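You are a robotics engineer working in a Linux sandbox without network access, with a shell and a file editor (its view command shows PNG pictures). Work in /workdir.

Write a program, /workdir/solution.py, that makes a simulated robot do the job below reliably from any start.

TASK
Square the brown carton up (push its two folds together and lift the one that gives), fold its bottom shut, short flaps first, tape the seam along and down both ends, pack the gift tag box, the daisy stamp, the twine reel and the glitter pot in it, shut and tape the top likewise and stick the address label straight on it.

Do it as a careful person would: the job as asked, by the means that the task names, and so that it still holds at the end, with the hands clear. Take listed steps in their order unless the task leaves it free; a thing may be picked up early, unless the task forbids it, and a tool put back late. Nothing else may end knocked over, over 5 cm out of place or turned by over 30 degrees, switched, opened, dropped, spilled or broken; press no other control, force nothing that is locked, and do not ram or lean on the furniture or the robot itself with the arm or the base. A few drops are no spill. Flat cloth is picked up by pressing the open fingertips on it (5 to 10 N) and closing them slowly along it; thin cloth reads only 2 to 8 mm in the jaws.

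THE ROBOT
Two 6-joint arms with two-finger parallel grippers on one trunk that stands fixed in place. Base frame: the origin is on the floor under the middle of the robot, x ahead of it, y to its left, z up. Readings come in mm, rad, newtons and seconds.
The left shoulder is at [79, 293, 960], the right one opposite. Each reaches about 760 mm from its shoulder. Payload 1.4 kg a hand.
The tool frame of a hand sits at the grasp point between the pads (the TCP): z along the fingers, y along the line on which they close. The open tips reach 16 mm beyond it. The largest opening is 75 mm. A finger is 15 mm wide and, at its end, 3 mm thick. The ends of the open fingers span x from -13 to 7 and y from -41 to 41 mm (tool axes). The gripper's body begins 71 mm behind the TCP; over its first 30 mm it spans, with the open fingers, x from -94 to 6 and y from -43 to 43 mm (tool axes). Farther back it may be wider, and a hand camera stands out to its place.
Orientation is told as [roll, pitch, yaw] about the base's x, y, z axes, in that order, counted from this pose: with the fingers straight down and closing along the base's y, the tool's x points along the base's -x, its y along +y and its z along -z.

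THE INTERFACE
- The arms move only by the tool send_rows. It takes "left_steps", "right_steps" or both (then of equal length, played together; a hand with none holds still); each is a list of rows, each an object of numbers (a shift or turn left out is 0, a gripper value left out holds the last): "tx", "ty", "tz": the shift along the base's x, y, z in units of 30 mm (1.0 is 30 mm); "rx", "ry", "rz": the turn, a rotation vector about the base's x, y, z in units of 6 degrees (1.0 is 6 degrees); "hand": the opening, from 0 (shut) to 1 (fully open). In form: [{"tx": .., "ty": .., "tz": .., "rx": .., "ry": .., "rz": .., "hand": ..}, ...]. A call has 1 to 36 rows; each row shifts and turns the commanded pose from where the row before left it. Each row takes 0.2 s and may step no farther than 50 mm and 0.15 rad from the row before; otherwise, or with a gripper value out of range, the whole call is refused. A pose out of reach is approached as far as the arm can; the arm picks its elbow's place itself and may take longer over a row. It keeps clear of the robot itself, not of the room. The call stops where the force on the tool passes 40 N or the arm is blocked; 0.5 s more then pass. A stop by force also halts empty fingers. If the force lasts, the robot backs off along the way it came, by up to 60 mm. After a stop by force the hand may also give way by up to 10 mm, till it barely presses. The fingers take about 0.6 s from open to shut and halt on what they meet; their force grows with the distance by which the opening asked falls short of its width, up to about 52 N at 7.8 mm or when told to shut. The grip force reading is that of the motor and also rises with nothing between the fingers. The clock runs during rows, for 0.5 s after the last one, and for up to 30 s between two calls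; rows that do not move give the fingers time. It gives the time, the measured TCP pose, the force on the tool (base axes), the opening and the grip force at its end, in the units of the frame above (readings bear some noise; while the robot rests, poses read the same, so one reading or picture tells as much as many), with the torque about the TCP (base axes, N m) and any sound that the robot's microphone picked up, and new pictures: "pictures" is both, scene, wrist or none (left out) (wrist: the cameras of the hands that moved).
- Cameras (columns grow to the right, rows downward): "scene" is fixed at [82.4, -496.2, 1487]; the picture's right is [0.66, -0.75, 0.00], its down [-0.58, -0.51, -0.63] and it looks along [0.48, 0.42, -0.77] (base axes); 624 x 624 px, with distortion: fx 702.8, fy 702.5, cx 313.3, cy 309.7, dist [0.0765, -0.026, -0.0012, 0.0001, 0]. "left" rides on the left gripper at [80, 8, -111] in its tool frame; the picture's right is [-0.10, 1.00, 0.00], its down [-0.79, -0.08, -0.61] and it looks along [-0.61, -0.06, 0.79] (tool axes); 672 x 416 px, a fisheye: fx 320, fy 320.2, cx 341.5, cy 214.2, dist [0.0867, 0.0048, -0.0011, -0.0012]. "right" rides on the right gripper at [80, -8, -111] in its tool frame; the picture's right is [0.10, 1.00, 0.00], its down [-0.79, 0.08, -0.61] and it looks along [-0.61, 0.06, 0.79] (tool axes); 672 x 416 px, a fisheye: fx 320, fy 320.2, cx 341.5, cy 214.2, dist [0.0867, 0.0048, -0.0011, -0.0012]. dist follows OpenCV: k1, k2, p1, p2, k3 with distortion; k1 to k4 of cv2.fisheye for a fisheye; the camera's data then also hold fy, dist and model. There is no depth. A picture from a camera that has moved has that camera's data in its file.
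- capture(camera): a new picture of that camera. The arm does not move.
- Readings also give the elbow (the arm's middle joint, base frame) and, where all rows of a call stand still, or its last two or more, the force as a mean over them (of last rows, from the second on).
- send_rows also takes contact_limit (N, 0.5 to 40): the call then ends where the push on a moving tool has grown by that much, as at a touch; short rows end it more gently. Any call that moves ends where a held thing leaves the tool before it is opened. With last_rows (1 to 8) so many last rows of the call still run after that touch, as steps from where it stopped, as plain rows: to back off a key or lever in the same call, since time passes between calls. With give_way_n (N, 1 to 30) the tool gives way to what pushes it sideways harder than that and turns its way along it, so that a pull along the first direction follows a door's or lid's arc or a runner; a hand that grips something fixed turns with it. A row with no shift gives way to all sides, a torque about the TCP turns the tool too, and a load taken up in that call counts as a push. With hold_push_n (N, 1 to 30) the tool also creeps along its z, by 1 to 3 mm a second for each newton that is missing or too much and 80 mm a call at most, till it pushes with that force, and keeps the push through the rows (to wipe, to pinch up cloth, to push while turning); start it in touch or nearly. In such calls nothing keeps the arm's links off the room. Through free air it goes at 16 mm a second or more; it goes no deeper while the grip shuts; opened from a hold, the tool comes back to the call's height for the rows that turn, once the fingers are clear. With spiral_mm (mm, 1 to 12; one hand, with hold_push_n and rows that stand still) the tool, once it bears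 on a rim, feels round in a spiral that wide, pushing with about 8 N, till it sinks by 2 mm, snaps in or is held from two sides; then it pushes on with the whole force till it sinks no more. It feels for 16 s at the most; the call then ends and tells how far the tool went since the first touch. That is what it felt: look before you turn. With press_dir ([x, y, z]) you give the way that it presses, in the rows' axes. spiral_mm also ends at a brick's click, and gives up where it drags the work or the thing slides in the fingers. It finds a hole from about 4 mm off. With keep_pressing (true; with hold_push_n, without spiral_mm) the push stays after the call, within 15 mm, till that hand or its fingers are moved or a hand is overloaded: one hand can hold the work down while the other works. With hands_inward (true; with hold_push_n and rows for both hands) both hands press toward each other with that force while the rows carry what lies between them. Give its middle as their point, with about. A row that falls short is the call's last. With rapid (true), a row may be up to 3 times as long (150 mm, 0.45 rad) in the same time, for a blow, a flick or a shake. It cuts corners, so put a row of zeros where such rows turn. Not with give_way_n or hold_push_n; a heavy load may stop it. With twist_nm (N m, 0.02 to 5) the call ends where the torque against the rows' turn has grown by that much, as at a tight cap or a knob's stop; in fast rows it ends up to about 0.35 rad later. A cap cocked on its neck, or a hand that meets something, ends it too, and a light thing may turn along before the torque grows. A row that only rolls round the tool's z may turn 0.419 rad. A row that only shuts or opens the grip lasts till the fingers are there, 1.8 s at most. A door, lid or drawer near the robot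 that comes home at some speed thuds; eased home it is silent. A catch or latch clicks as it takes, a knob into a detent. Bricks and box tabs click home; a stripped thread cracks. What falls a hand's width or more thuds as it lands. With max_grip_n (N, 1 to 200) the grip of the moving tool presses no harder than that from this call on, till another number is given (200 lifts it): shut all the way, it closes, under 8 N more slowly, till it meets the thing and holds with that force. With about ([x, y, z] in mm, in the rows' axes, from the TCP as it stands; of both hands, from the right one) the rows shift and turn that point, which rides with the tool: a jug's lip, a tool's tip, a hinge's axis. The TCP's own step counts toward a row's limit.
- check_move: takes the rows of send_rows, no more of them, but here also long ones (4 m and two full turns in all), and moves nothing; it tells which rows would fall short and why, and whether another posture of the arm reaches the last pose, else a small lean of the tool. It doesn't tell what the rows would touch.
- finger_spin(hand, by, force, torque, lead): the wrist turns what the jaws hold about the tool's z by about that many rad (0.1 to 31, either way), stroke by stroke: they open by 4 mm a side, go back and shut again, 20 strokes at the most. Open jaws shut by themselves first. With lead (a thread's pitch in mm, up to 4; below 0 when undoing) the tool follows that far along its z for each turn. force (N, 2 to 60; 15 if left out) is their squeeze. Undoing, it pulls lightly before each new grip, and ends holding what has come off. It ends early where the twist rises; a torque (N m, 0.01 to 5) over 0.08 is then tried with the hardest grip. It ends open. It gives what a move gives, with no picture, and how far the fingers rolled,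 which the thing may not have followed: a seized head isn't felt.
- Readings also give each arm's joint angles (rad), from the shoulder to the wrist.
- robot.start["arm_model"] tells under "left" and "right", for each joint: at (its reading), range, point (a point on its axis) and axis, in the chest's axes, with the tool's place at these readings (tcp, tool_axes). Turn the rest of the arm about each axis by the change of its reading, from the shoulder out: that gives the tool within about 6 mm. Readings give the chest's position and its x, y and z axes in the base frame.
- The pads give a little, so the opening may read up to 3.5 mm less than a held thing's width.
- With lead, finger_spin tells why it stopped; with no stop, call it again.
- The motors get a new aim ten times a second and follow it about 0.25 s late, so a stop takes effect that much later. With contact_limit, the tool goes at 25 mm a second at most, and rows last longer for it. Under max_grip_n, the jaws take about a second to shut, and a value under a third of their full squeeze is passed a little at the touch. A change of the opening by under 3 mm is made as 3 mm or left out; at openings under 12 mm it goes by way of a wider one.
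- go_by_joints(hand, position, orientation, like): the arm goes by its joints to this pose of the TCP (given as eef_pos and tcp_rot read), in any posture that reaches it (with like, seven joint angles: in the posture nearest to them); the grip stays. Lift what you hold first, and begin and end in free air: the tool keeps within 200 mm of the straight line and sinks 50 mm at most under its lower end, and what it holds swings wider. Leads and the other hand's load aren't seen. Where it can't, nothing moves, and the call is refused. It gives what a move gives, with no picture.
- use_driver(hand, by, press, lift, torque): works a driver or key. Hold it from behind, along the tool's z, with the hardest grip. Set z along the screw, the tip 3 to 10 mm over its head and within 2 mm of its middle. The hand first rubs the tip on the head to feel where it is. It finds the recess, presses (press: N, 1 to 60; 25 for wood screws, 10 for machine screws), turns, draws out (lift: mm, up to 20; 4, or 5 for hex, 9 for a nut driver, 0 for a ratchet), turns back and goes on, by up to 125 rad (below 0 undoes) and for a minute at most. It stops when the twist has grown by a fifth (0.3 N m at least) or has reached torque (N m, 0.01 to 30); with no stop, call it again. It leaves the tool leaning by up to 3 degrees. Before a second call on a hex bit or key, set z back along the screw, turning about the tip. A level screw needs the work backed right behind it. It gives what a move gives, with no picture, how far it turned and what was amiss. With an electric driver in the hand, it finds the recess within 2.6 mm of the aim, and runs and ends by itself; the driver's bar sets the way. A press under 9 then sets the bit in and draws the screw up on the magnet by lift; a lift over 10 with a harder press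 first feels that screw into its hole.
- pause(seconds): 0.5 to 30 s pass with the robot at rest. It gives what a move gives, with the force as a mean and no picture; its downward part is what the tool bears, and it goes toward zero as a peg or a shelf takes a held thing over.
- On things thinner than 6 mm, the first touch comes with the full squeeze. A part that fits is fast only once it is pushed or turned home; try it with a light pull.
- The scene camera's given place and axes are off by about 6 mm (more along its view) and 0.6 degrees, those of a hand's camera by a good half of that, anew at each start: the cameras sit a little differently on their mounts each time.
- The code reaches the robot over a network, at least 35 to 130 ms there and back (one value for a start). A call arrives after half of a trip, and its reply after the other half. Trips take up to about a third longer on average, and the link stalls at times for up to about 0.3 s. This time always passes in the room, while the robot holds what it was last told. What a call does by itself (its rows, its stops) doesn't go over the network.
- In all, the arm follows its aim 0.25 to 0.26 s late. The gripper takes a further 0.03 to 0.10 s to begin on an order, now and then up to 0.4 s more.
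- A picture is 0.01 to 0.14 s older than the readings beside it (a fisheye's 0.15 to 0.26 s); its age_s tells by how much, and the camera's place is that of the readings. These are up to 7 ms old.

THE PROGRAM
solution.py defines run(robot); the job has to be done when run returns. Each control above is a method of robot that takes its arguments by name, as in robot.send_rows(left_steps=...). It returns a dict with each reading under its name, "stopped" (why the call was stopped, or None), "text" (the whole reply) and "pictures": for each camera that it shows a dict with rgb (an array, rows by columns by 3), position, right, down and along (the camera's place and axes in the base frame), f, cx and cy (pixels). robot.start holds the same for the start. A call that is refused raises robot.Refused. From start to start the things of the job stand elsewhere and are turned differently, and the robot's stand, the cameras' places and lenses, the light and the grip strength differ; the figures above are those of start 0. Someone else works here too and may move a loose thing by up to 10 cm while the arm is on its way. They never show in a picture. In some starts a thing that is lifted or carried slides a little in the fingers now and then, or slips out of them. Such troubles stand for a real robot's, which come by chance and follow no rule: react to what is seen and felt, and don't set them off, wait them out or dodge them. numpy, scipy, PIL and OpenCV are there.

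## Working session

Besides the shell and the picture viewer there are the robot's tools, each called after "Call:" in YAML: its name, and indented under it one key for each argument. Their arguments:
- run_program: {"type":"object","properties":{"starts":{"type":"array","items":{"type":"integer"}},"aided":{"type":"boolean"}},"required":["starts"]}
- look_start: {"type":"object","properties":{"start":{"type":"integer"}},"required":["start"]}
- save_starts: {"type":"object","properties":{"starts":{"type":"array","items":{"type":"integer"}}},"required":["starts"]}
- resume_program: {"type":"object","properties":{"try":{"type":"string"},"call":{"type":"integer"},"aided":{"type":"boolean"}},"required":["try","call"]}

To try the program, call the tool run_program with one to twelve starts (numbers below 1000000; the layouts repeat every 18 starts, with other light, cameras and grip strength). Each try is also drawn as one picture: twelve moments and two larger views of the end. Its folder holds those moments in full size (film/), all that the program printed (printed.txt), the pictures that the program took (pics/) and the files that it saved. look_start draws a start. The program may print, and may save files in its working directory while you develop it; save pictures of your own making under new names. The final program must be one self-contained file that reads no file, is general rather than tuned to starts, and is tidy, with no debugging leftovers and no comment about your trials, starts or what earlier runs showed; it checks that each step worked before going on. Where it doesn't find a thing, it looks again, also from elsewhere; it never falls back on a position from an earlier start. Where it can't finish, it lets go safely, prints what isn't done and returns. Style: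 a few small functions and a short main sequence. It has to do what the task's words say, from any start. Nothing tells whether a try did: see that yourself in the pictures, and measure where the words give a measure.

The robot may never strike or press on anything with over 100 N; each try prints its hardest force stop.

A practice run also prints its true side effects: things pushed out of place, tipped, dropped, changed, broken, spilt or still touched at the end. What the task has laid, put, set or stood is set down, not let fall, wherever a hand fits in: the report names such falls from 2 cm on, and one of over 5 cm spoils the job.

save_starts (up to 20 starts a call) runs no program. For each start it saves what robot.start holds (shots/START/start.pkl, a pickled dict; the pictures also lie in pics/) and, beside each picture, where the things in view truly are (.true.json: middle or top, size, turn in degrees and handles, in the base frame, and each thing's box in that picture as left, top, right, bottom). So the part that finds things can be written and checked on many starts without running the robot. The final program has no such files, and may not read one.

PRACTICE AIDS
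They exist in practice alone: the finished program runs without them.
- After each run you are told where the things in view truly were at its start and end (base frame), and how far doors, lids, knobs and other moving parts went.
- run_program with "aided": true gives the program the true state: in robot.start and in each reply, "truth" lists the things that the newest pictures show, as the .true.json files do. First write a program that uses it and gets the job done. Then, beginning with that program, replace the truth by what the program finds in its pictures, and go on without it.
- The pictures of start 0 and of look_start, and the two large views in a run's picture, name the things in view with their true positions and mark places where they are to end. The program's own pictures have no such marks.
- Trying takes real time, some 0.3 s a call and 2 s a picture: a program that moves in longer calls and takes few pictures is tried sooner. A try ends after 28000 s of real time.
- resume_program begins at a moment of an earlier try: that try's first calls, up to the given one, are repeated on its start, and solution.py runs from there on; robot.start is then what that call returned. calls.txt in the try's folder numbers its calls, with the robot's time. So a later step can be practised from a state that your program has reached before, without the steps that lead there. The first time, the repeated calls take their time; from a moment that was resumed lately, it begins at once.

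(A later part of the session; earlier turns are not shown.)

```bash
cd /workdir; wc -l src/*.py; cat src/a_geom.py src/b_arm.py src/b_room.py
```

```text
   152 src/a_geom.py
   163 src/b_arm.py
   196 src/b_room.py
   233 src/c_rig.py
   160 src/d_mat.py
    79 src/e_cal.py
   147 src/e_find.py
    57 src/f_a_model.py
   168 src/f_b_see.py
   327 src/f_c_fold.py
   189 src/g_gun.py
    96 src/h_pack.py
    62 src/i_label.py
   264 src/y_job.py
    11 src/z_run.py
  2304 total
import copy
import itertools
import re

import cv2
import numpy as np
from scipy import ndimage, stats
from scipy.optimize import least_squares
from scipy.spatial import cKDTree
from scipy.spatial.transform import Rotation

TABLE = 740.0
NEW = [True]
X, Y, Z = np.eye(3)
DOWN = np.diag([-1.0, 1.0, -1.0])


class Trouble(Exception):
    """A step could not be done."""


# ---------------------------------------------------------------- geometry

def vec(*values):
    return np.array(values, float)


def unit(v):
    return v / np.linalg.norm(v, axis=-1, keepdims=True)


def turn(axis, degrees):
    """The rotation about an axis by one angle, or by each of many."""
    K, a = np.cross(np.eye(3), axis), np.radians(degrees)[..., None, None]
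    return np.eye(3) + np.sin(a) * K + (1 - np.cos(a)) * (K @ K)


def rotvec(R):
    return Rotation.from_matrix(R).as_rotvec()


def pose(p=(0, 0, 0), R=np.eye(3)):
    T = np.zeros(np.broadcast_shapes(np.shape(p)[:-1], R.shape[:-2]) + (4, 4))
    T[..., :3, :3], T[..., :3, 3], T[..., 3, 3] = R, p, 1
    return T


def inv(T):
    return np.linalg.inv(T)


def apply(T, points):
    return np.asarray(points, float) @ T[:3, :3].T + T[:3, 3]


def nudge(six):
    """The small motion given by a shift (mm) and a rotation vector (rad)."""
    return pose(six[:3], Rotation.from_rotvec(six[3:6]).as_matrix())


def flat_pose(x, y, degrees, z=TABLE):
    return pose(np.stack(np.broadcast_arrays(x, y, z), -1), turn(Z, degrees))


def heading(T):
    return np.degrees(np.arctan2(T[1, 0], T[0, 0]))


def wrap(degrees, period=360):
    return (degrees + period / 2) % period - period / 2


def between(A, B, share):
    R = Rotation.from_rotvec(share * rotvec(B[:3, :3] @ A[:3, :3].T)).as_matrix() @ A[:3, :3]
    return pose(A[:3, 3] + share * (B[:3, 3] - A[:3, 3]), R)


def slide(start, goal, shares):
    return np.array([between(start, goal, share) for share in shares])


def gap(A, B):
    """Distance (mm) and angle (degrees) from one pose to another."""
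    return vec(np.linalg.norm(B[:3, 3] - A[:3, 3]), np.degrees(np.linalg.norm(rotvec(B[:3, :3] @ A[:3, :3].T))))


def within(A, B, mm, degrees):
    return all(gap(A, B) < (mm, degrees))


class View:
    """A picture with the lens and the place of its camera."""

    def __init__(self, picture, T=None, gains=1):
        self.rgb = picture["rgb"]
        self.tint(gains)
        self.focal = vec(picture["f"], picture["fy"])
        self.centre = vec(picture["cx"], picture["cy"])
        self.dist = np.array(picture["dist"], float)
        self.fisheye = picture["model"] == "fisheye"
        axes = np.column_stack([picture[k] for k in ("right", "down", "along")])
        self.told = pose(picture["position"], Rotation.from_matrix(axes).as_matrix())
        self.T = self.told if T is None else T
        self.clear = np.ones(self.rgb.shape[:2], np.float32)

    def tint(self, gains):
        self.rgb = np.clip(self.rgb * np.float32(gains), 0, 255).astype(np.uint8)

    def cover(self, centres, radii):
        """Marks the parts of the picture that these balls hide."""
        for pixel, size in zip(self.project(centres), radii * self.focal[0] / np.linalg.norm(centres - self.T[:3, 3], axis=1)):
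            cv2.circle(self.clear, tuple(map(int, pixel)), int(size), 0, -1)

    def project(self, points, T=None):
        """Pixels of points; those behind the camera land far outside the picture."""
        p = apply(inv(self.T if T is None else T), points)
        x, y, z = p[..., 0], p[..., 1], p[..., 2]
        k = self.dist
        if self.fisheye:
            r = np.hypot(x, y) + 1e-9
            a = np.arctan2(r, z)
            s = a * (1 + k[0] * a**2 + k[1] * a**4 + k[2] * a**6 + k[3] * a**8) / r
            u, v, seen = x * s, y * s, a < 1.35
        else:
            x, y = x / np.maximum(z, 1), y / np.maximum(z, 1)
            r2 = x * x + y * y
            s = 1 + k[0] * r2 + k[1] * r2**2 + k[4] * r2**3
            u = x * s + 2 * k[2] * x * y + k[3] * (r2 + 2 * x * x)
            v = y * s + k[2] * (r2 + 2 * y * y) + 2 * k[3] * x * y
            seen = r2 < 1.2
        return np.where(seen[..., None], np.stack([u, v], -1) * self.focal + self.centre, -9999.0)

    def rays(self, pixels):
        K = vec(self.focal[0], 0, self.centre[0], 0, self.focal[1], self.centre[1], 0, 0, 1).reshape(3, 3)
        undistort = cv2.fisheye.undistortPoints if self.fisheye else cv2.undistortPoints
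        xy = undistort(np.asarray(pixels, float).reshape(-1, 1, 2), K, self.dist).reshape(-1, 2)
        return unit(np.column_stack([xy, np.ones(len(xy))])) @ self.T[:3, :3].T

    def at_height(self, pixels, z):
        d = self.rays(pixels)
        return self.T[:3, 3] + d * ((z - self.T[2, 3]) / d[:, 2:])

    def sample(self, image, points, T=None):
        px = self.project(points, T).astype(np.float32)
        px = px.reshape(px.shape[0], -1, 2)
        out = cv2.remap(image, px[..., 0], px[..., 1], cv2.INTER_LINEAR)
        return out.reshape(np.shape(points)[:-1] + image.shape[2:])

    def rectify(self, image, plane, xs, ys):
        """The image as it falls on the x-y plane of a frame: rows follow ys, columns xs."""
        gx, gy = np.meshgrid(xs, ys)
        return self.sample(image, apply(plane, np.stack([gx, gy, 0 * gx], -1)))


# ---------------------------------------------------------------- arms

LINKS = vec([0, 0, 0], [20, 0, 0], [0, 0, 264], [245, 0, 60], [74, 0, 0], [0, 0, 0])
AXES = vec(Z, Y, Y, Y, Z, X)
FLANGE = pose((166.3, 0, -44), vec([0, 0, 1], [0, 1, 0], [-1, 0, 0]))
LOW = vec(-2.5, -1.536, -1.536, -1.536, -1.536, -2.06)
HIGH = vec(2.5, 2.06, 1.483, 1.536, 1.536, 2.06)
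MASSES = vec(0, 1.3, 0.9, 0.46, 0.35, 0.8)
CENTRES = vec([0, 0, 0], [0, 0, 132], [125, 0, 55], [60, 0, 0], [10, 0, 0], [80, 0, 0])
SAG = np.radians([0.07, 0.07, 0.06, 0.3, 0.45, 0.45])
STIFFNESS = vec(80, 80, 80, 10, 10, 10)
FRICTION = np.radians([0.22, 0.55, 0.4, 0.4, 0.35, 0.35])
TIP = vec(-3, 0, 16)
# Spread of an arm's unknowns: joint offsets, camera mount, stand, sag.
SPREAD = np.r_[np.radians([0.4, 0.4, 0.4, 2.5, 2.5, 2.5]), [2.5] * 3, [0.005] * 3, 15, 15, 3, 0.001, 0.001, 0.006, SAG * 0.3]


class Arm:
    """One arm: its kinematics, the errors of its readings and the pose that it was last told."""

    def __init__(self, side):
        self.side = side
        self.sign = 1 if side == "right" else -1
        self.base = vec(60, -300 * self.sign, 960)
        self.aim = None
        self.opening = 1.0
        self.errors, self.gains = np.zeros(len(SPREAD)), 1
        self.goal, self.push, self.slack = None, np.zeros(3), np.zeros(6)
        self.unload()

    def unload(self):
        """Forgets what the hand holds: its name, the grip on it, where it was taken, the balls that cover it and its weight."""
        self.load = self.grip = self.taken_at = None
        self.held, self.weight, self.weight_at, self.point = np.zeros((0, 4)), 0.0, TIP, TIP

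    def read(self, reply):
        def get(name):
            return np.array(reply[f"{self.side}_{name}"], float)

        self.reading = pose(get("eef_pos"), Rotation.from_euler("xyz", get("tcp_rot")).as_matrix() @ DOWN)
        self.force, self.width = get("wrist_force"), float(get("gripper_width"))
        q = get("joint angles")
        self.q = vec(self.sign * q[0], q[1], q[3] - np.pi / 2, q[4], self.sign * (np.pi / 2 - q[5]), self.sign * q[6])
        if self.aim is None:
            self.aim = self.goal = self.reading
            self.wanted = self.q

    def frames(self, q):
        """The poses of the six links and of the tool."""
        out = [pose(self.base)]
        for k in range(6):
            out.append(out[-1] @ pose(LINKS[k], turn(AXES[k], np.degrees(q[..., k]))))
        return out[1:] + [out[-1] @ FLANGE]

    def joints(self, T):
        """Joint angles for tool poses, and their least distance from a limit (negative: out of reach)."""
        W = T @ inv(FLANGE)
        x, y, z = np.moveaxis(W[..., :3, 3] - self.base, -1, 0)
        yaw = np.arctan2(y, x)
        R = turn(Z, -np.degrees(yaw)) @ W[..., :3, :3]
        swing = np.arcsin(np.clip(R[..., 1, 0], -1, 1))
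        pitch = (np.arctan2(-R[..., 2, 0], R[..., 0, 0]) + np.pi / 2) % (2 * np.pi) - np.pi / 2
        roll = np.arctan2(-R[..., 1, 2], R[..., 1, 1])
        r, h = np.hypot(x, y) - 20 - 74 * np.cos(pitch), z + 74 * np.sin(pitch)
        upper, fore, span = 264.0, np.hypot(245, 60), np.hypot(r, h)
        bend = np.arccos(np.clip((span**2 - upper**2 - fore**2) / (2 * upper * fore), -1, 1))
        shoulder = np.arctan2(r, h) - np.arctan2(fore * np.sin(bend), upper + fore * np.cos(bend))
        elbow = bend - np.arctan2(245, 60)
        q = np.stack([yaw, shoulder, elbow, pitch - shoulder - elbow, swing, roll], -1)
        low, high = LOW + np.maximum(self.errors[:6], 0), HIGH + np.minimum(self.errors[:6], 0)
        return q, np.minimum(np.minimum(q - low, high - q).min(-1), (upper + fore - 2 - span) / 100)

    def weight_torques(self, q):
        frames = np.array(self.frames(q)[:6])
        centres = np.einsum("nij,nj->ni", frames[:, :3, :3], CENTRES) + frames[:, :3, 3]
        outer = np.triu(np.ones((6, 6))) * MASSES
        moments = outer @ centres - outer.sum(1)[:, None] * frames[:, :3, 3]
        return np.einsum("ni,nij,nj->n", np.cross(moments, -0.00981 * Z), frames[:, :3, :3], AXES)

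    def true(self, told=None, errors=None):
        """Where the tool really is when it reads the pose told."""
        e = self.errors if errors is None else errors
        q = self.joints(self.reading if told is None else told)[0]
        T = self.frames(q + e[:6] + (SAG + e[18:]) * self.weight_torques(q))[-1]
        return pose(self.base) @ nudge(e[12:18]) @ pose(-self.base) @ T

    def told(self, T):
        """The reading at which the tool really has the pose T."""
        told = T
        for _ in range(3):
            told = told @ inv(self.true(told)) @ T
        return told

    def torques(self, q):
        """The joint torques (N m) that the push and the thing held ask for."""
        return (self.levers(q, self.point) @ self.push + self.levers(q, self.weight_at) @ Z * self.weight) / 1000

    def command(self, T, push):
        """The pose to tell, so that the soft joints bring the tool to T and it pushes there with this force."""
        q = self.joints(self.told(T))[0]
        self.slack = np.clip(self.slack + 4 * (q - self.wanted), -FRICTION, FRICTION)
        self.goal, self.push, self.wanted = T, push, q
        if push.any():
            self.push = push * min(self.strength(q, unit(push)) / np.linalg.norm(push), 1)
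        return self.frames(q + self.slack + self.torques(q) * (1 / STIFFNESS + SAG))[-1]

    def levers(self, q, point):
        """How a point of the tool moves (mm) as each joint turns."""
        frames = np.stack(self.frames(q), -3)
        axes = np.einsum("...nij,nj->...ni", frames[..., :6, :3, :3], AXES)
        return np.cross(axes, (frames[..., 6:, :3, :3] @ point + frames[..., 6:, :3, 3]) - frames[..., :6, :3, 3])

    def strength(self, q, way):
        """The hardest push (N) for which the hand does not trail its command so far that the arm counts as blocked."""
        turns = self.levers(q, self.point) @ way * (1 / STIFFNESS + SAG) / 1000
        give = np.linalg.norm(np.einsum("...n,...ni->...i", turns, self.levers(q, np.zeros(3))), axis=-1)
        return 60 / np.maximum(give - 3.1, 2.05)

    def accept(self):
        """Takes the place at which the hand has come to rest in free air as the one that was asked for."""
        self.goal, self.push = self.now(), np.zeros(3)
        self.wanted = self.joints(self.told(self.goal))[0]
        self.aim = self.command(self.goal, self.push)

    def now(self):
        """Where the tool really is, with the give of the links under its load."""
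        return self.true(self.frames(self.q - SAG * self.torques(self.q))[-1])

    def lag(self, but=np.zeros(3)):
        """How far the working point is short of its goal, and the further push that would take it there, but for their parts along a direction."""
        levers, rest = self.levers(self.q, self.point), np.eye(3) - np.outer(but, but)
        short = rest @ (apply(self.goal, self.point) - apply(self.now(), self.point))
        return short, rest @ np.linalg.solve(levers.T * (1 / STIFFNESS + SAG) @ levers / 1000 + np.eye(3), short)

    def camera(self, view, reading, errors=None):
        e = self.errors if errors is None else errors
        return self.true(reading, e) @ inv(reading) @ view.told @ nudge(e[6:12])

    def margin(self, T):
        return self.joints(T)[1]

    def bearing(self, p):
        return np.degrees(np.arctan2(p[1] - self.base[1], p[0] - self.base[0]))


def facing(along, camera_side):
    """The tool's axes with the fingers along one direction and the camera on the given side."""
    z = unit(vec(*along))
    x = unit(camera_side - z * (z @ camera_side))
    return np.column_stack([x, np.cross(z, x), z])


def tip_at(point, R):
    return pose(point - R @ TIP, R)


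def touch(points, normals, R):
    """Poses in which the end of the shut fingers lies on surfaces, and how steeply the fingers' sides rise from them."""
    x, y, z = np.moveaxis(np.einsum("...ij,...i->...j", R, normals), -1, 0)
    corner = np.stack([10 * np.tanh(5 * x), 3 * np.tanh(5 * y), 0 * z], -1)
    return tip_at(points + np.einsum("...ij,...j->...i", R, corner), R), -z - 0.75 * np.maximum(x, 0) - 0.2 * np.abs(y)


# ---------------------------------------------------------------- keeping clear

# Balls (x, y, z, radius) that cover the arm: one open finger, the hand, the wrist and the two long links.
FINGER = vec([-7, 2, 13, 3], [3, 2, 13, 3], [-13, 3, 3, 4], [2, 3, 3, 5], [-21, 5, -9, 6], [1, 5, -9, 6], [-10, 6, -16, 7],
             [-33, 7, -25, 8], [-1, 7, -25, 8], [-18, 8, -32, 9], [-48, 10, -42, 11], [-3, 10, -42, 11], [-26, 12, -52, 13],
             [-80, 13, -62, 14], [-56, 14, -62, 15], [-6, 14, -62, 15])
HAND = vec(*[[x, y, -78, 18] for x in (-79, -44, -9) for y in (-30, 0, 30)], [-84, 0, -102, 16], [-44, 0, -108, 31], [-44, 0, -138, 31],
           [0, 0, -124, 9], [20, 0, -124, 9], [40, 0, -124, 9], [60, 0, -124, 9], [87, 0, -123, 22])
WRIST = vec([0, 0, 0, 42], [45, 0, 10, 42], [55, 0, 65, 45])
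FOREARM = vec([0, 0, 0, 50], [60, 0, 55, 40], [120, 0, 60, 38], [180, 0, 60, 38])
UPPER_ARM = vec([0, 0, 70, 45], [0, 0, 135, 45], [0, 0, 200, 45])

# Boxes (two corners each) that cover the things, each in its own frame. The table and the room have the mat's frame.
TABLE_EDGE = -245
SHAPES = {"table": [((TABLE_EDGE, -900, -200), (500, 640, 0))],
          "room": [((-1500, 630, -700), (700, 900, 1500)), ((70, 400, 0), (330, 630, 130)), ((130, -700, 0), (400, -430, 100))],
          "trunk": [((-300, -400, 0), (170, 400, 900)), ((-900, -900, 1380), (1200, 900, 1900))],
          "leaflet": [((0, -230, 0), (150, 230, 360))], "tray": [((-92, -92, 0), (92, 92, 14))],
          "feeder": [((-34, -62, -75), (88, 62, 1))], "label": [((-57, -38, -2), (0, 38, 3))],
          "gun": [((-153, -27, -29), (-20, -5, 16)), ((-15, -33, -29), (89, 64, 29)), ((80, -60, -29), (154, 30, 27))],
          "gift tag box": [((-35, -22.5, 0), (35, 22.5, 28))], "daisy stamp": [((-25, -18, 0), (25, 18, 25))],
          "twine reel": [((-20, -20, 0), (20, 20, 34))], "glitter pot": [((-18, -18, 0), (18, 18, 34))]}


def balls(arm, q, opening=None):
    """Centres and radii of the balls that cover an arm and what it holds."""
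    parts = {6: np.vstack([FINGER, FINGER * (1, -1, 1, 1), HAND, arm.held]), 3: WRIST, 2: FOREARM, 1: UPPER_ARM}
    frames = arm.frames(q)
    centres = [part[:, :3] @ np.swapaxes(frames[k][..., :3, :3], -1, -2) + frames[k][..., None, :3, 3] for k, part in parts.items()]
    apart = 37.5 * np.asarray(arm.opening if opening is None else opening)[..., None, None] * frames[6][..., None, :3, 1]
    centres[0][..., :32, :] += apart * np.repeat((1, -1), 16)[:, None]
    return np.concatenate(centres, -2), np.concatenate([part[:, 3] for part in parts.values()])


def block(T, low, high):
    """A box between two corners in a frame."""
    low, high = vec(*low), vec(*high)
    return inv(T @ pose((low + high) / 2)).astype(np.float32), np.abs(high - low).astype(np.float32) / 2


def blocks_of(name, T):
    return [block(T, low, high) for low, high in SHAPES[name]]


def distances(points, blocks):
    """Signed distance of each point from the nearest block."""
    points, least = points.astype(np.float32), np.float32(1e3)
    for T, half in blocks:
        beyond = np.abs(points @ np.swapaxes(T[..., :3, :3], -1, -2) + T[..., None, :3, 3]) - half
        outside = np.maximum(beyond, 0)
        deepest = np.maximum(np.maximum(beyond[..., 0], beyond[..., 1]), beyond[..., 2])
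        least = np.minimum(least, np.sqrt(np.einsum("...i,...i", outside, outside)) + np.minimum(deepest, 0))
    return least


def arm_blocks(arm, T=None, opening=None):
    """Blocks that cover an arm, for the other one to avoid."""
    frames = arm.frames(arm.joints(arm.goal if T is None else T)[0])
    wide = 37.5 * (arm.opening if opening is None else opening)
    return [block(frames[6], (-25, -wide - 8, -12), (8, wide + 8, 16)), block(frames[6], (-55, -wide - 20, -45), (8, wide + 20, -12)),
            block(frames[6], (-94, -wide - 30, -112), (8, wide + 30, -45)), block(frames[6], (-75, -30, -166), (-13, 30, -112)),
            block(frames[6], (-13, -20, -142), (105, 20, -104)), block(frames[3], (-38, -38, -38), (98, 38, 105)),
            block(frames[2], (-40, -38, 0), (245, 38, 98)), block(frames[1], (-45, -45, 0), (45, 45, 300))]


def room_left(arm, q, blocks, opening=None, touching=False):
    """The least gap between an arm and the blocks. At work, the fingertips may touch and the rest needs ever more room."""
    centres, radii = balls(arm, q, opening)
    if touching:
        radii = radii + np.r_[np.tile(np.clip((4 - FINGER[:, 2]) * 0.1, -8, 6) - 12 * (FINGER[:, 2] > 0), 2), np.full(len(radii) - 32, 6)]
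    return (distances(centres, blocks) - radii).min(-1)


def orientations(step=15):
    """Tool axes in all directions that point level or downward, each at all rolls."""
    leans = [turn(Z, spin) @ turn(Y, -lean) @ turn(Z, -spin) for lean in range(0, 106, step * 2 // 3)
             for spin in np.linspace(0, 360, int(360 / step * np.sin(np.radians(lean))) + 1, endpoint=False)]
    return (np.array(leans)[:, None] @ turn(Z, np.arange(0, 360, step)) @ DOWN).reshape(-1, 3, 3)


ORIENTATIONS = orientations()
DOWNWARD = ORIENTATIONS[ORIENTATIONS[:, 2, 2] < -0.3]
STEEP = ORIENTATIONS[touch(Z, Z, ORIENTATIONS)[1] > 0.3]
TURNS, NEIGHBOURS = cKDTree(DOWNWARD.reshape(-1, 9)).query(DOWNWARD.reshape(-1, 9), 19)
TURNS = 15 * TURNS**2


def rate(arm, paths, blocks, opening=None, touching=True):
    """Marks for paths (path, step, pose) by their distance from the joints' limits and from things: below 0 is no good."""
    q, margin = arm.joints(paths)
    marks = (margin.min(1) - 0.04) * 60
    marks[np.abs(np.diff(q, axis=1)).max((1, 2), initial=0) > 1.5] = -99
    good = marks > (0 if (marks > 1).sum() > 20 else -2)
    marks[~good] -= 50
    if good.any():
        gaps = room_left(arm, q[good], blocks, opening, touching).min(1)
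        worst = np.minimum(marks[good], gaps)
        marks[good] = np.where(worst < 0, worst, 1 / (1 / (np.abs(marks[good]) + 1e-3) + 1 / (np.abs(gaps) + 1e-3) + 0.05))
    return marks


def route(arm, goal, blocks, want=30):
    """Joint angles on a clear way from where the arm is to the goal: direct, or by one or two places in between."""
    start, end = arm.joints(arm.goal)[0], arm.joints(goal)[0]
    ends = room_left(arm, np.array([start, end]), blocks)
    spread = 0

    def clear(a, b, count=70):
        q = a[..., None, :] + np.linspace(0, 1, count)[:, None] * (b - a)[..., None, :]
        need = np.minimum(*[least - 2 + 90 * (1 - spread) * np.abs(q - at).max(-1) for least, at in zip(ends, (start, end))])
        return (room_left(arm, q, blocks) > np.minimum(need, want * (1 - spread))).all(-1)

    if clear(start, end):
        return [end]
    rng = np.random.default_rng(0)
    for spread in (0.1, 0.2, 0.3, 0.45, 0.6, 0.75):
        hands = arm.frames(start + rng.choice((0, 0, 0.2, 0.5, 0.8, 1, 1), (240, 1)) * (end - start))[-1]
        lifts = rng.normal(0, 100 * spread, (240, 3)) + rng.random((240, 1)) * (120 + 300 * spread) * Z
        turns = Rotation.from_rotvec(rng.normal(0, spread, (240, 3))).as_matrix()
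        vias, margin = arm.joints(pose(lifts) @ hands @ pose(-60 * rng.random((240, 1)) * Z, turns))
        vias = vias[margin > 0.08]
        vias = vias[room_left(arm, vias, blocks) > want * (1 - spread)]
        firsts, lasts = vias[clear(start, vias, 15)], vias[clear(vias, end, 15)]
        ways = [(a, b) for a in firsts for b in lasts]
        ways.sort(key=lambda way: np.linalg.norm(np.diff([start, *way, end], axis=0) * (2, 2, 2, 1, 1, 0.5), axis=1).sum())
        for a, b in ways[:80]:
            if clear(a, b, 15) and clear(a, b) and clear(start, a) and clear(b, end):
                return [a, b, end]
    raise Trouble(f"the {arm.side} arm found no clear way")


# A plan is (merit, mark, path): the mark tells how much room the path leaves, the merit also counts what it costs.

def best(arm, paths, blocks, opening, cost=0):
    """The plan for the best of many paths for a hand at work."""
    marks = rate(arm, paths, blocks, opening)
    merits = np.where(marks > 0, 100 + marks - cost, marks - np.asarray(cost) / 10)
    k = np.argmax(merits)
    return merits[k], marks[k], paths[k]


def cheapest(costs, stiffness):
    """The total cost and the chain of neighbouring tool axes, one a step, that costs least."""
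    totals, sources = costs[:, 0], []
    for cost in costs.T[1:]:
        ways = totals[NEIGHBOURS] + stiffness * TURNS
        sources.append(np.take_along_axis(NEIGHBOURS, ways.argmin(1)[:, None], 1)[:, 0])
        totals = ways.min(1) + cost
    chosen = [totals.argmin()]
    for source in reversed(sources):
        chosen.insert(0, source[chosen[0]])
    return totals.min(), chosen


def smoothest(arm, poses, blocks, opening, costs, stiffness=1):
    """The plan that takes at each step one of the poses (axes, step), keeping clear and turning little."""
    steps = np.arange(poses.shape[1])
    blocks = [[(T[k] if T.ndim > 2 else T, half) for T, half in blocks] for k in steps]
    marks = np.column_stack([rate(arm, poses[:, k:k + 1], blocks[k], opening) for k in steps])
    costs = costs + np.where(marks > 0, 10 / (np.abs(marks) + 0.5), 30 - 20 * marks)
    for _ in range(25):
        total, chosen = cheapest(costs, stiffness)
        path, marked = poses[chosen, steps], marks[chosen, steps]
        turns = {k: rate(arm, slide(poses[chosen[k - 1], k], path[k], (0.3, 0.7))[None], blocks[k], opening)[0] for k in steps[1:] if chosen[k] != chosen[k - 1]}
        cuts = [k for k, mark in turns.items() if mark < 0.7 * marked[k - 1:k + 1].min()]
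        if not cuts or marked.min() < -3:
            break
        for k in cuts:
            costs[chosen[k - 1:k + 1], (k - 1, k)] += 2
    return 100 - total - 10 * len(cuts), min([*marked, *turns.values()]), path


def near(wanted, degrees):
    """The tool axes within an angle of the wanted ones, and how far off each is."""
    offs = np.degrees(np.linalg.norm(rotvec(ORIENTATIONS @ wanted.T), axis=1))
    return np.concatenate([[wanted], ORIENTATIONS[offs < degrees]]), np.r_[0, offs[offs < degrees]]


def weakness(arm, T, push, way=-Z):
    """By how many newtons a hand in these poses falls short of pushing so hard."""
    return np.maximum(push - arm.strength(arm.joints(T)[0], way), 0)


def above(arm, T, height, most=15):
    """Poses so much higher, leaning outward as far as the arm needs, up to so many degrees."""
    out = T[..., :3, 3] - arm.base
    leans = Rotation.from_rotvec((np.radians(np.linspace(0, most, 4))[:, None] * unit(np.cross(out, Z))[..., None, :]).reshape(-1, 3)).as_matrix()
    poses = pose(T[..., None, :3, 3] + height * Z, leans.reshape(T.shape[:-2] + (4, 3, 3)) @ T[..., None, :3, :3])
    least = np.minimum(arm.margin(poses), 0.11).argmax(-1)
    return np.take_along_axis(poses, least[..., None, None, None], -3)[..., 0, :, :]


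def lifted(T):
    return pose(40 * Z) @ T @ pose(-20 * Z)
```

```bash
cd /workdir; cat src/c_rig.py src/f_a_model.py
```

```text
# ---------------------------------------------------------------- moving

def row(A, B, opening):
    step = [*(B[:3, 3] - A[:3, 3]) / 30, *np.degrees(rotvec(B[:3, :3] @ A[:3, :3].T)) / 6, opening]
    return dict(zip(("tx", "ty", "tz", "rx", "ry", "rz", "hand"), map(float, step)))


def with_push(goal):
    return goal if isinstance(goal, tuple) else (goal, np.zeros(3))


class Rig:
    """The robot with both arms, and what it knows of the room."""

    def __init__(self, robot):
        self.robot = robot
        self.left, self.right = self.arms = Arm("left"), Arm("right")
        self.mat = self.scene_camera = self.carton = None
        self.or_else, self.unsure = [], []  # Other ways in which the carton may have come to lie, and flaps to be measured anew.
        self.places, self.homes, self.packed, self.sounds = {}, {}, {}, ""
        self.least, self.gains = -2.5, 1
        self.take(robot.start)

    def take(self, reply):
        self.reply = reply
        self.sounds += "".join(line for line in reply["text"].splitlines() if line.startswith("heard:"))
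        for arm in self.arms:
            arm.read(reply)

    def expect(self, fact, otherwise):
        if not fact:
            raise Trouble(otherwise)

    def adopt(self, arm, merit, mark, path):
        """The path of a plan, if it leaves room enough."""
        note("plan", arm.side, round(merit, 1), round(mark, 1))
        if mark < self.least:
            raise Trouble(f"the {arm.side} hand cannot get at its work")
        return path

    def choose(self, arm, paths, things, opening, cost=0, but=()):
        return self.adopt(arm, *best(arm, paths, self.fixtures(*things, but=but), opening, cost))

    def either(self, plans):
        """The arm that has the better plan, and its path."""
        arm = max(plans, key=lambda arm: plans[arm][0])
        return arm, self.adopt(arm, *plans[arm])

    def play(self, tracks, **options):
        """Sends poses, one a row, for one or both arms. Returns why it was stopped, if it was."""
        aims = {arm: [arm.aim] for arm in tracks}
        for poses in zip(*tracks.values()):
            n = int(np.max([gap(aims[arm][-1], T) / vec(48, 8.3) for arm, T in zip(tracks, poses)])) + 1
            for arm, T in zip(tracks, poses):
                aims[arm] += list(slide(aims[arm][-1], T, np.arange(1, n + 1) / n))
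        for first in range(0, len(aims[arm]) - 1, 36):
            parts = {arm: aims[arm][first:first + 37] for arm in tracks}
            rows = {arm.side + "_steps": [row(A, B, arm.opening) for A, B in zip(part, part[1:])] for arm, part in parts.items()}
            self.take(self.robot.send_rows(**rows, **options))
            short = re.search(r"out of reach.*?row (\d+)", self.reply["text"])
            for arm, part in parts.items():
                arm.aim = part[int(short[1]) - 1 if short else -1]
            if self.reply["stopped"]:
                note("STOPPED", self.reply["stopped"])
                for arm in self.arms:
                    arm.push = np.zeros(3)
                    arm.accept()
                    arm.aim = arm.reading
                return self.reply["stopped"]
            if short:
                note("STOPPED", "short", [gap(arm.aim, aims[arm][-1]) for arm in tracks])
                return None if all(within(arm.aim, aims[arm][-1], 35, 12) for arm in tracks) else "out of reach"
        return None

    def follow(self, paths, speed=30, **options):
        """Moves arms through true poses, each alone or with the force to push with, at speed mm a row."""
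        tracks = {arm: [] for arm in paths}
        for goals in zip(*[map(with_push, path) for path in paths.values()]):
            far = np.max([(*gap(arm.goal, T), np.linalg.norm(push - arm.push)) for arm, (T, push) in zip(paths, goals)], axis=0)
            n = int(max(far[0] / speed, far[1] / min(speed / 3, 6.5), far[2] / min(speed / 2.5, 3))) + 1
            for arm, (T, push) in zip(paths, goals):
                start, before = arm.goal, arm.push
                tracks[arm] += [arm.command(between(start, T, k / n), before + (push - before) * k / n) for k in range(1, n + 1)]
        return self.play(tracks, **options)

    def go(self, paths, speed=30, **options):
        """Like follow, where a stop means that something went wrong."""
        stopped = self.follow(paths, speed, **options)
        self.expect(not stopped, f"a hand was stopped: {stopped}")

    def move(self, goals, speed=30, within=None):
        """Moves hands through free air, and goes on correcting till they are within so many mm."""
        for _ in range(4):
            self.go({arm: [T] for arm, T in goals.items()}, speed)
            for arm in goals:
                arm.accept()
            if not within or all(gap(arm.goal, T)[0] < within for arm, T in goals.items()):
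                break

    def work(self, paths, speed=10, within=5, most=7, helper=None, across=False):
        """Follows paths of (pose, push) against a resistance. Each push but the helper's is mended by up to so many newtons
        as its hand lags, or as it lags across the push."""
        extras = {arm: np.zeros(3) for arm in paths}
        for goals in zip(*paths.values()):
            for attempt in range(3):
                stopped = self.follow({arm: [(T, push + extras[arm])] for arm, (T, push) in zip(paths, goals)}, speed)
                self.expect(attempt < 2 or not stopped, f"a hand was stopped at work: {stopped}")
                lags = {arm: arm.lag(unit(push) if across else 0 * push) for arm, (_, push) in zip(paths, goals) if arm is not helper}
                for arm, (_, more) in lags.items():
                    extra = extras[arm] + (0.5 if across else 0.8) * more
                    extras[arm] = extra / max(np.linalg.norm(extra) / most, 1) * (not stopped)
                if not stopped and all(np.linalg.norm(short) < within for short, _ in lags.values()):
                    break
            self.expect(all(np.linalg.norm(short) < 45 for short, _ in lags.values()), "a hand has lost its work")
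            brief(self, *[x for arm in paths for x in (arm.side[0], arm.lag()[0], arm.push)])

    def worked_on(self, angles):
        """Notes the angles at which upper flaps should come to rest."""
        self.carton.folds.update({(*flap, 1): angle for flap, angle in angles.items()})
        self.unsure = list(angles)

    def other(self, arm):
        return self.arms[arm is self.left]

    def fixtures(self, *things, but=()):
        """The blocks of the room, with these further ones."""
        return [part for name, T in self.places.items() if name not in but for part in blocks_of(name, T)] + list(things)

    def around(self, arm, *things):
        """All that an arm has to keep clear of on its way: the room, the carton, the other arm and these blocks."""
        return self.fixtures(*arm_blocks(self.other(arm)), *(self.carton.blocks() if self.carton else ()), *things)

    def travel(self, arm, goal, things=(), speed=40, within=None):
        """Takes a hand to a pose by a clear way."""
        q, path = arm.joints(arm.goal)[0], []
        for via in route(arm, goal, self.around(arm, *things)):
            count = int(np.abs(via - q).max() / 0.04) + 1
            poses = arm.frames(q + (via - q) * np.linspace(0, 1, count + 1)[1:, None])[-1]
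            for T, following in zip(poses, [*poses[1:], None]):
                far = following is None or gap(path[-1] if path else arm.goal, following) / vec(speed, 6.5)
                if np.max(far) >= 1:
                    path.append(T)
            q, path = via, path + path[-1:]
        self.go({arm: path}, speed)
        arm.accept()
        if within and gap(arm.goal, goal)[0] > within:
            self.move({arm: goal}, within=within)

    def grip(self, openings, rows=3, **options):
        for arm, opening in openings.items():
            arm.opening = opening
        self.play({arm: [arm.aim] * rows for arm in openings}, **options)

    def wait(self, seconds):
        self.take(self.robot.pause(seconds=seconds))

    def park(self, arm, out=0):
        self.travel(arm, pose(arm.base, turn(Z, -arm.sign * out)) @ pose((210, 0, 50), turn(Y, -15) @ DOWN), speed=45)

    def rest(self, *arms):
        """Takes hands out of the way: to a clear place on their own side, where they hide the least from the scene camera."""
        outs = np.arange(125, -21, -5)
        watched = apply(self.mat, [*itertools.product(range(-230, 91, 80), range(-380, 381, 40), (0, 170))])
        for arm in arms:
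            poses = pose(arm.base, turn(Z, -arm.sign * outs)) @ pose((220, 0, 70), turn(Y, -20) @ DOWN)
            rooms = room_left(arm, arm.joints(poses)[0], self.around(arm))
            hides = vec(*[hidden(self.scene_camera[:3, 3], watched, arm_blocks(arm, T, 1)).mean() for T in poses])
            goal = poses[np.argmax(np.minimum(rooms, 30) - 30 * ndimage.maximum_filter1d(hides, 3) - np.abs(outs - 65 - 25 * arm.sign) / 50)]
            if not within(arm.goal, goal, 30, 10):
                self.travel(arm, goal)

    def look(self, arm=None):
        """A picture of the scene camera or of a hand's camera, with the arms marked in it."""
        if arm is None:
            view = View(self.robot.capture(camera="scene")["pictures"]["scene"], self.scene_camera, self.gains)
        else:
            self.wait(0.5)
            view = View(self.robot.capture(camera=arm.side)["pictures"][arm.side], gains=arm.gains)
            view.T = arm.camera(view, arm.reading)
        for each in self.arms:
            centres, radii = balls(each, each.joints(each.now())[0], each.width / 75)
            apart = np.linalg.norm(centres - view.T[:3, 3], axis=1) > 3 * radii + 45
            view.cover(centres[apart], radii[apart] + (1 if each is arm else 5))
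        return view


class Rehearsal(Rig):
    """A copy of the rig that only imagines its moves, and keeps the worst mark of its plans."""

    def __init__(self, rig, least):
        vars(self).update(copy.deepcopy({**vars(rig), "robot": None, "reply": None}), least=least, worst=99)

    def adopt(self, arm, merit, mark, path):
        self.worst = min(self.worst, mark)
        return super().adopt(arm, merit, mark, path)

    def follow(self, paths, *_, **__):
        for arm, path in paths.items():
            arm.goal = with_push(path[-1])[0]
            arm.q = arm.joints(arm.told(arm.goal))[0]

    def move(self, goals, *_, **__):
        self.follow({arm: [T] for arm, T in goals.items()})

    def travel(self, arm, goal, things=(), **_):
        route(arm, goal, self.around(arm, *things))
        self.move({arm: goal})

    def skip(self, *_, **__):
        pass

    work = follow
    play = wait = expect = skip


def rehearsed(rig, options, step, enough=1.5):
    """The first of the options with which a step goes well in thought, or else the one with which it goes best."""
    least, chosen = rig.least + 1, None
    for option in options:
        trial = Rehearsal(rig, least)
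        try:
            step(trial, option)
        except Trouble:
            continue
        least, chosen = trial.worst, option
        if least > enough:
            break
    if chosen is None:
        raise Trouble("there is no place where the hands can do the work")
    note("rehearsed", step.__name__, [k for k, option in enumerate(options) if option is chosen], round(least, 1))
    return chosen


# ---------------------------------------------------------------- the carton

HALF = vec(78.5, 108.5, 51)
BOARD, FLAP, SLOT, TOP = 3.5, 76.0, 6.0, 53.0
FLAT, OPENED = -86.5, -48.5
UNSQUARED = (FLAT, -77, -67, -57.5, OPENED, -40)
PANELS = list(itertools.product(("short", "long"), (1, -1)))


class Carton:
    """The opened carton. Its frame sits in the middle: x across the seam, y along it, z to the end that is worked on."""

    def __init__(self, T, shear=0.0, folds=None):
        self.T, self.shear = T, shear
        self.folds = folds or {(kind, side, end): 0.0 for kind, side in PANELS for end in (1, -1)}

    def moved(self, T=None, shear=None):
        return Carton(self.T if T is None else T, self.shear if shear is None else shear, dict(self.folds))

    def stands(self):
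        return abs(self.T[2, 2]) > 0.5

    def is_tube(self):
        return max(self.folds.values()) < 20

    def wall(self, kind, side):
        """A wall's frame: x along it, y out of its outer face, z to the end that is worked on."""
        slant = turn(Z, self.shear)
        if kind == "short":
            return self.T @ pose(side * (HALF[1] - BOARD / 2) * Y, slant @ turn(Z, 90 - 90 * side))
        return self.T @ pose(slant @ X * side * (HALF[0] - BOARD / 2), turn(Z, -90 * side))

    def flap(self, kind, side, angle=None, end=1):
        """A flap's frame: x along its crease, y out of its outer face, z to its free edge."""
        crease = pose((HALF[2] - 4 * (kind == "short")) * Z, turn(X, self.folds[kind, side, end] if angle is None else angle))
        return self.wall(kind, side) @ pose(R=turn(Y, 90 - 90 * end)) @ crease

    def blocks(self, but=()):
        parts = []
        for kind, side in PANELS:
            wall = vec(HALF[0], BOARD / 2, HALF[2] - 4) if kind == "short" else vec(HALF[1], BOARD / 2, HALF[2])
            parts.append(block(self.wall(kind, side), -wall, wall))
            parts += [block(self.flap(kind, side, end=end), (SLOT - wall[0], -BOARD / 2, 0), (wall[0] - SLOT, BOARD / 2, FLAP))
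                      for end in (1, -1) if (kind, side, end) not in but]
        return parts


def lying(front, shear):
    """The carton on its side, given the place of the wall that lies on the mat."""
    return Carton(front @ pose(BOARD / 2 * Z, turn(Y, -90)) @ pose(turn(Z, shear) @ X * (HALF[0] - BOARD / 2)), shear)


def underside(carton):
    """The place of the wall on which a lying carton rests."""
    return carton.T @ inv(lying(np.eye(4), carton.shear).T)
```

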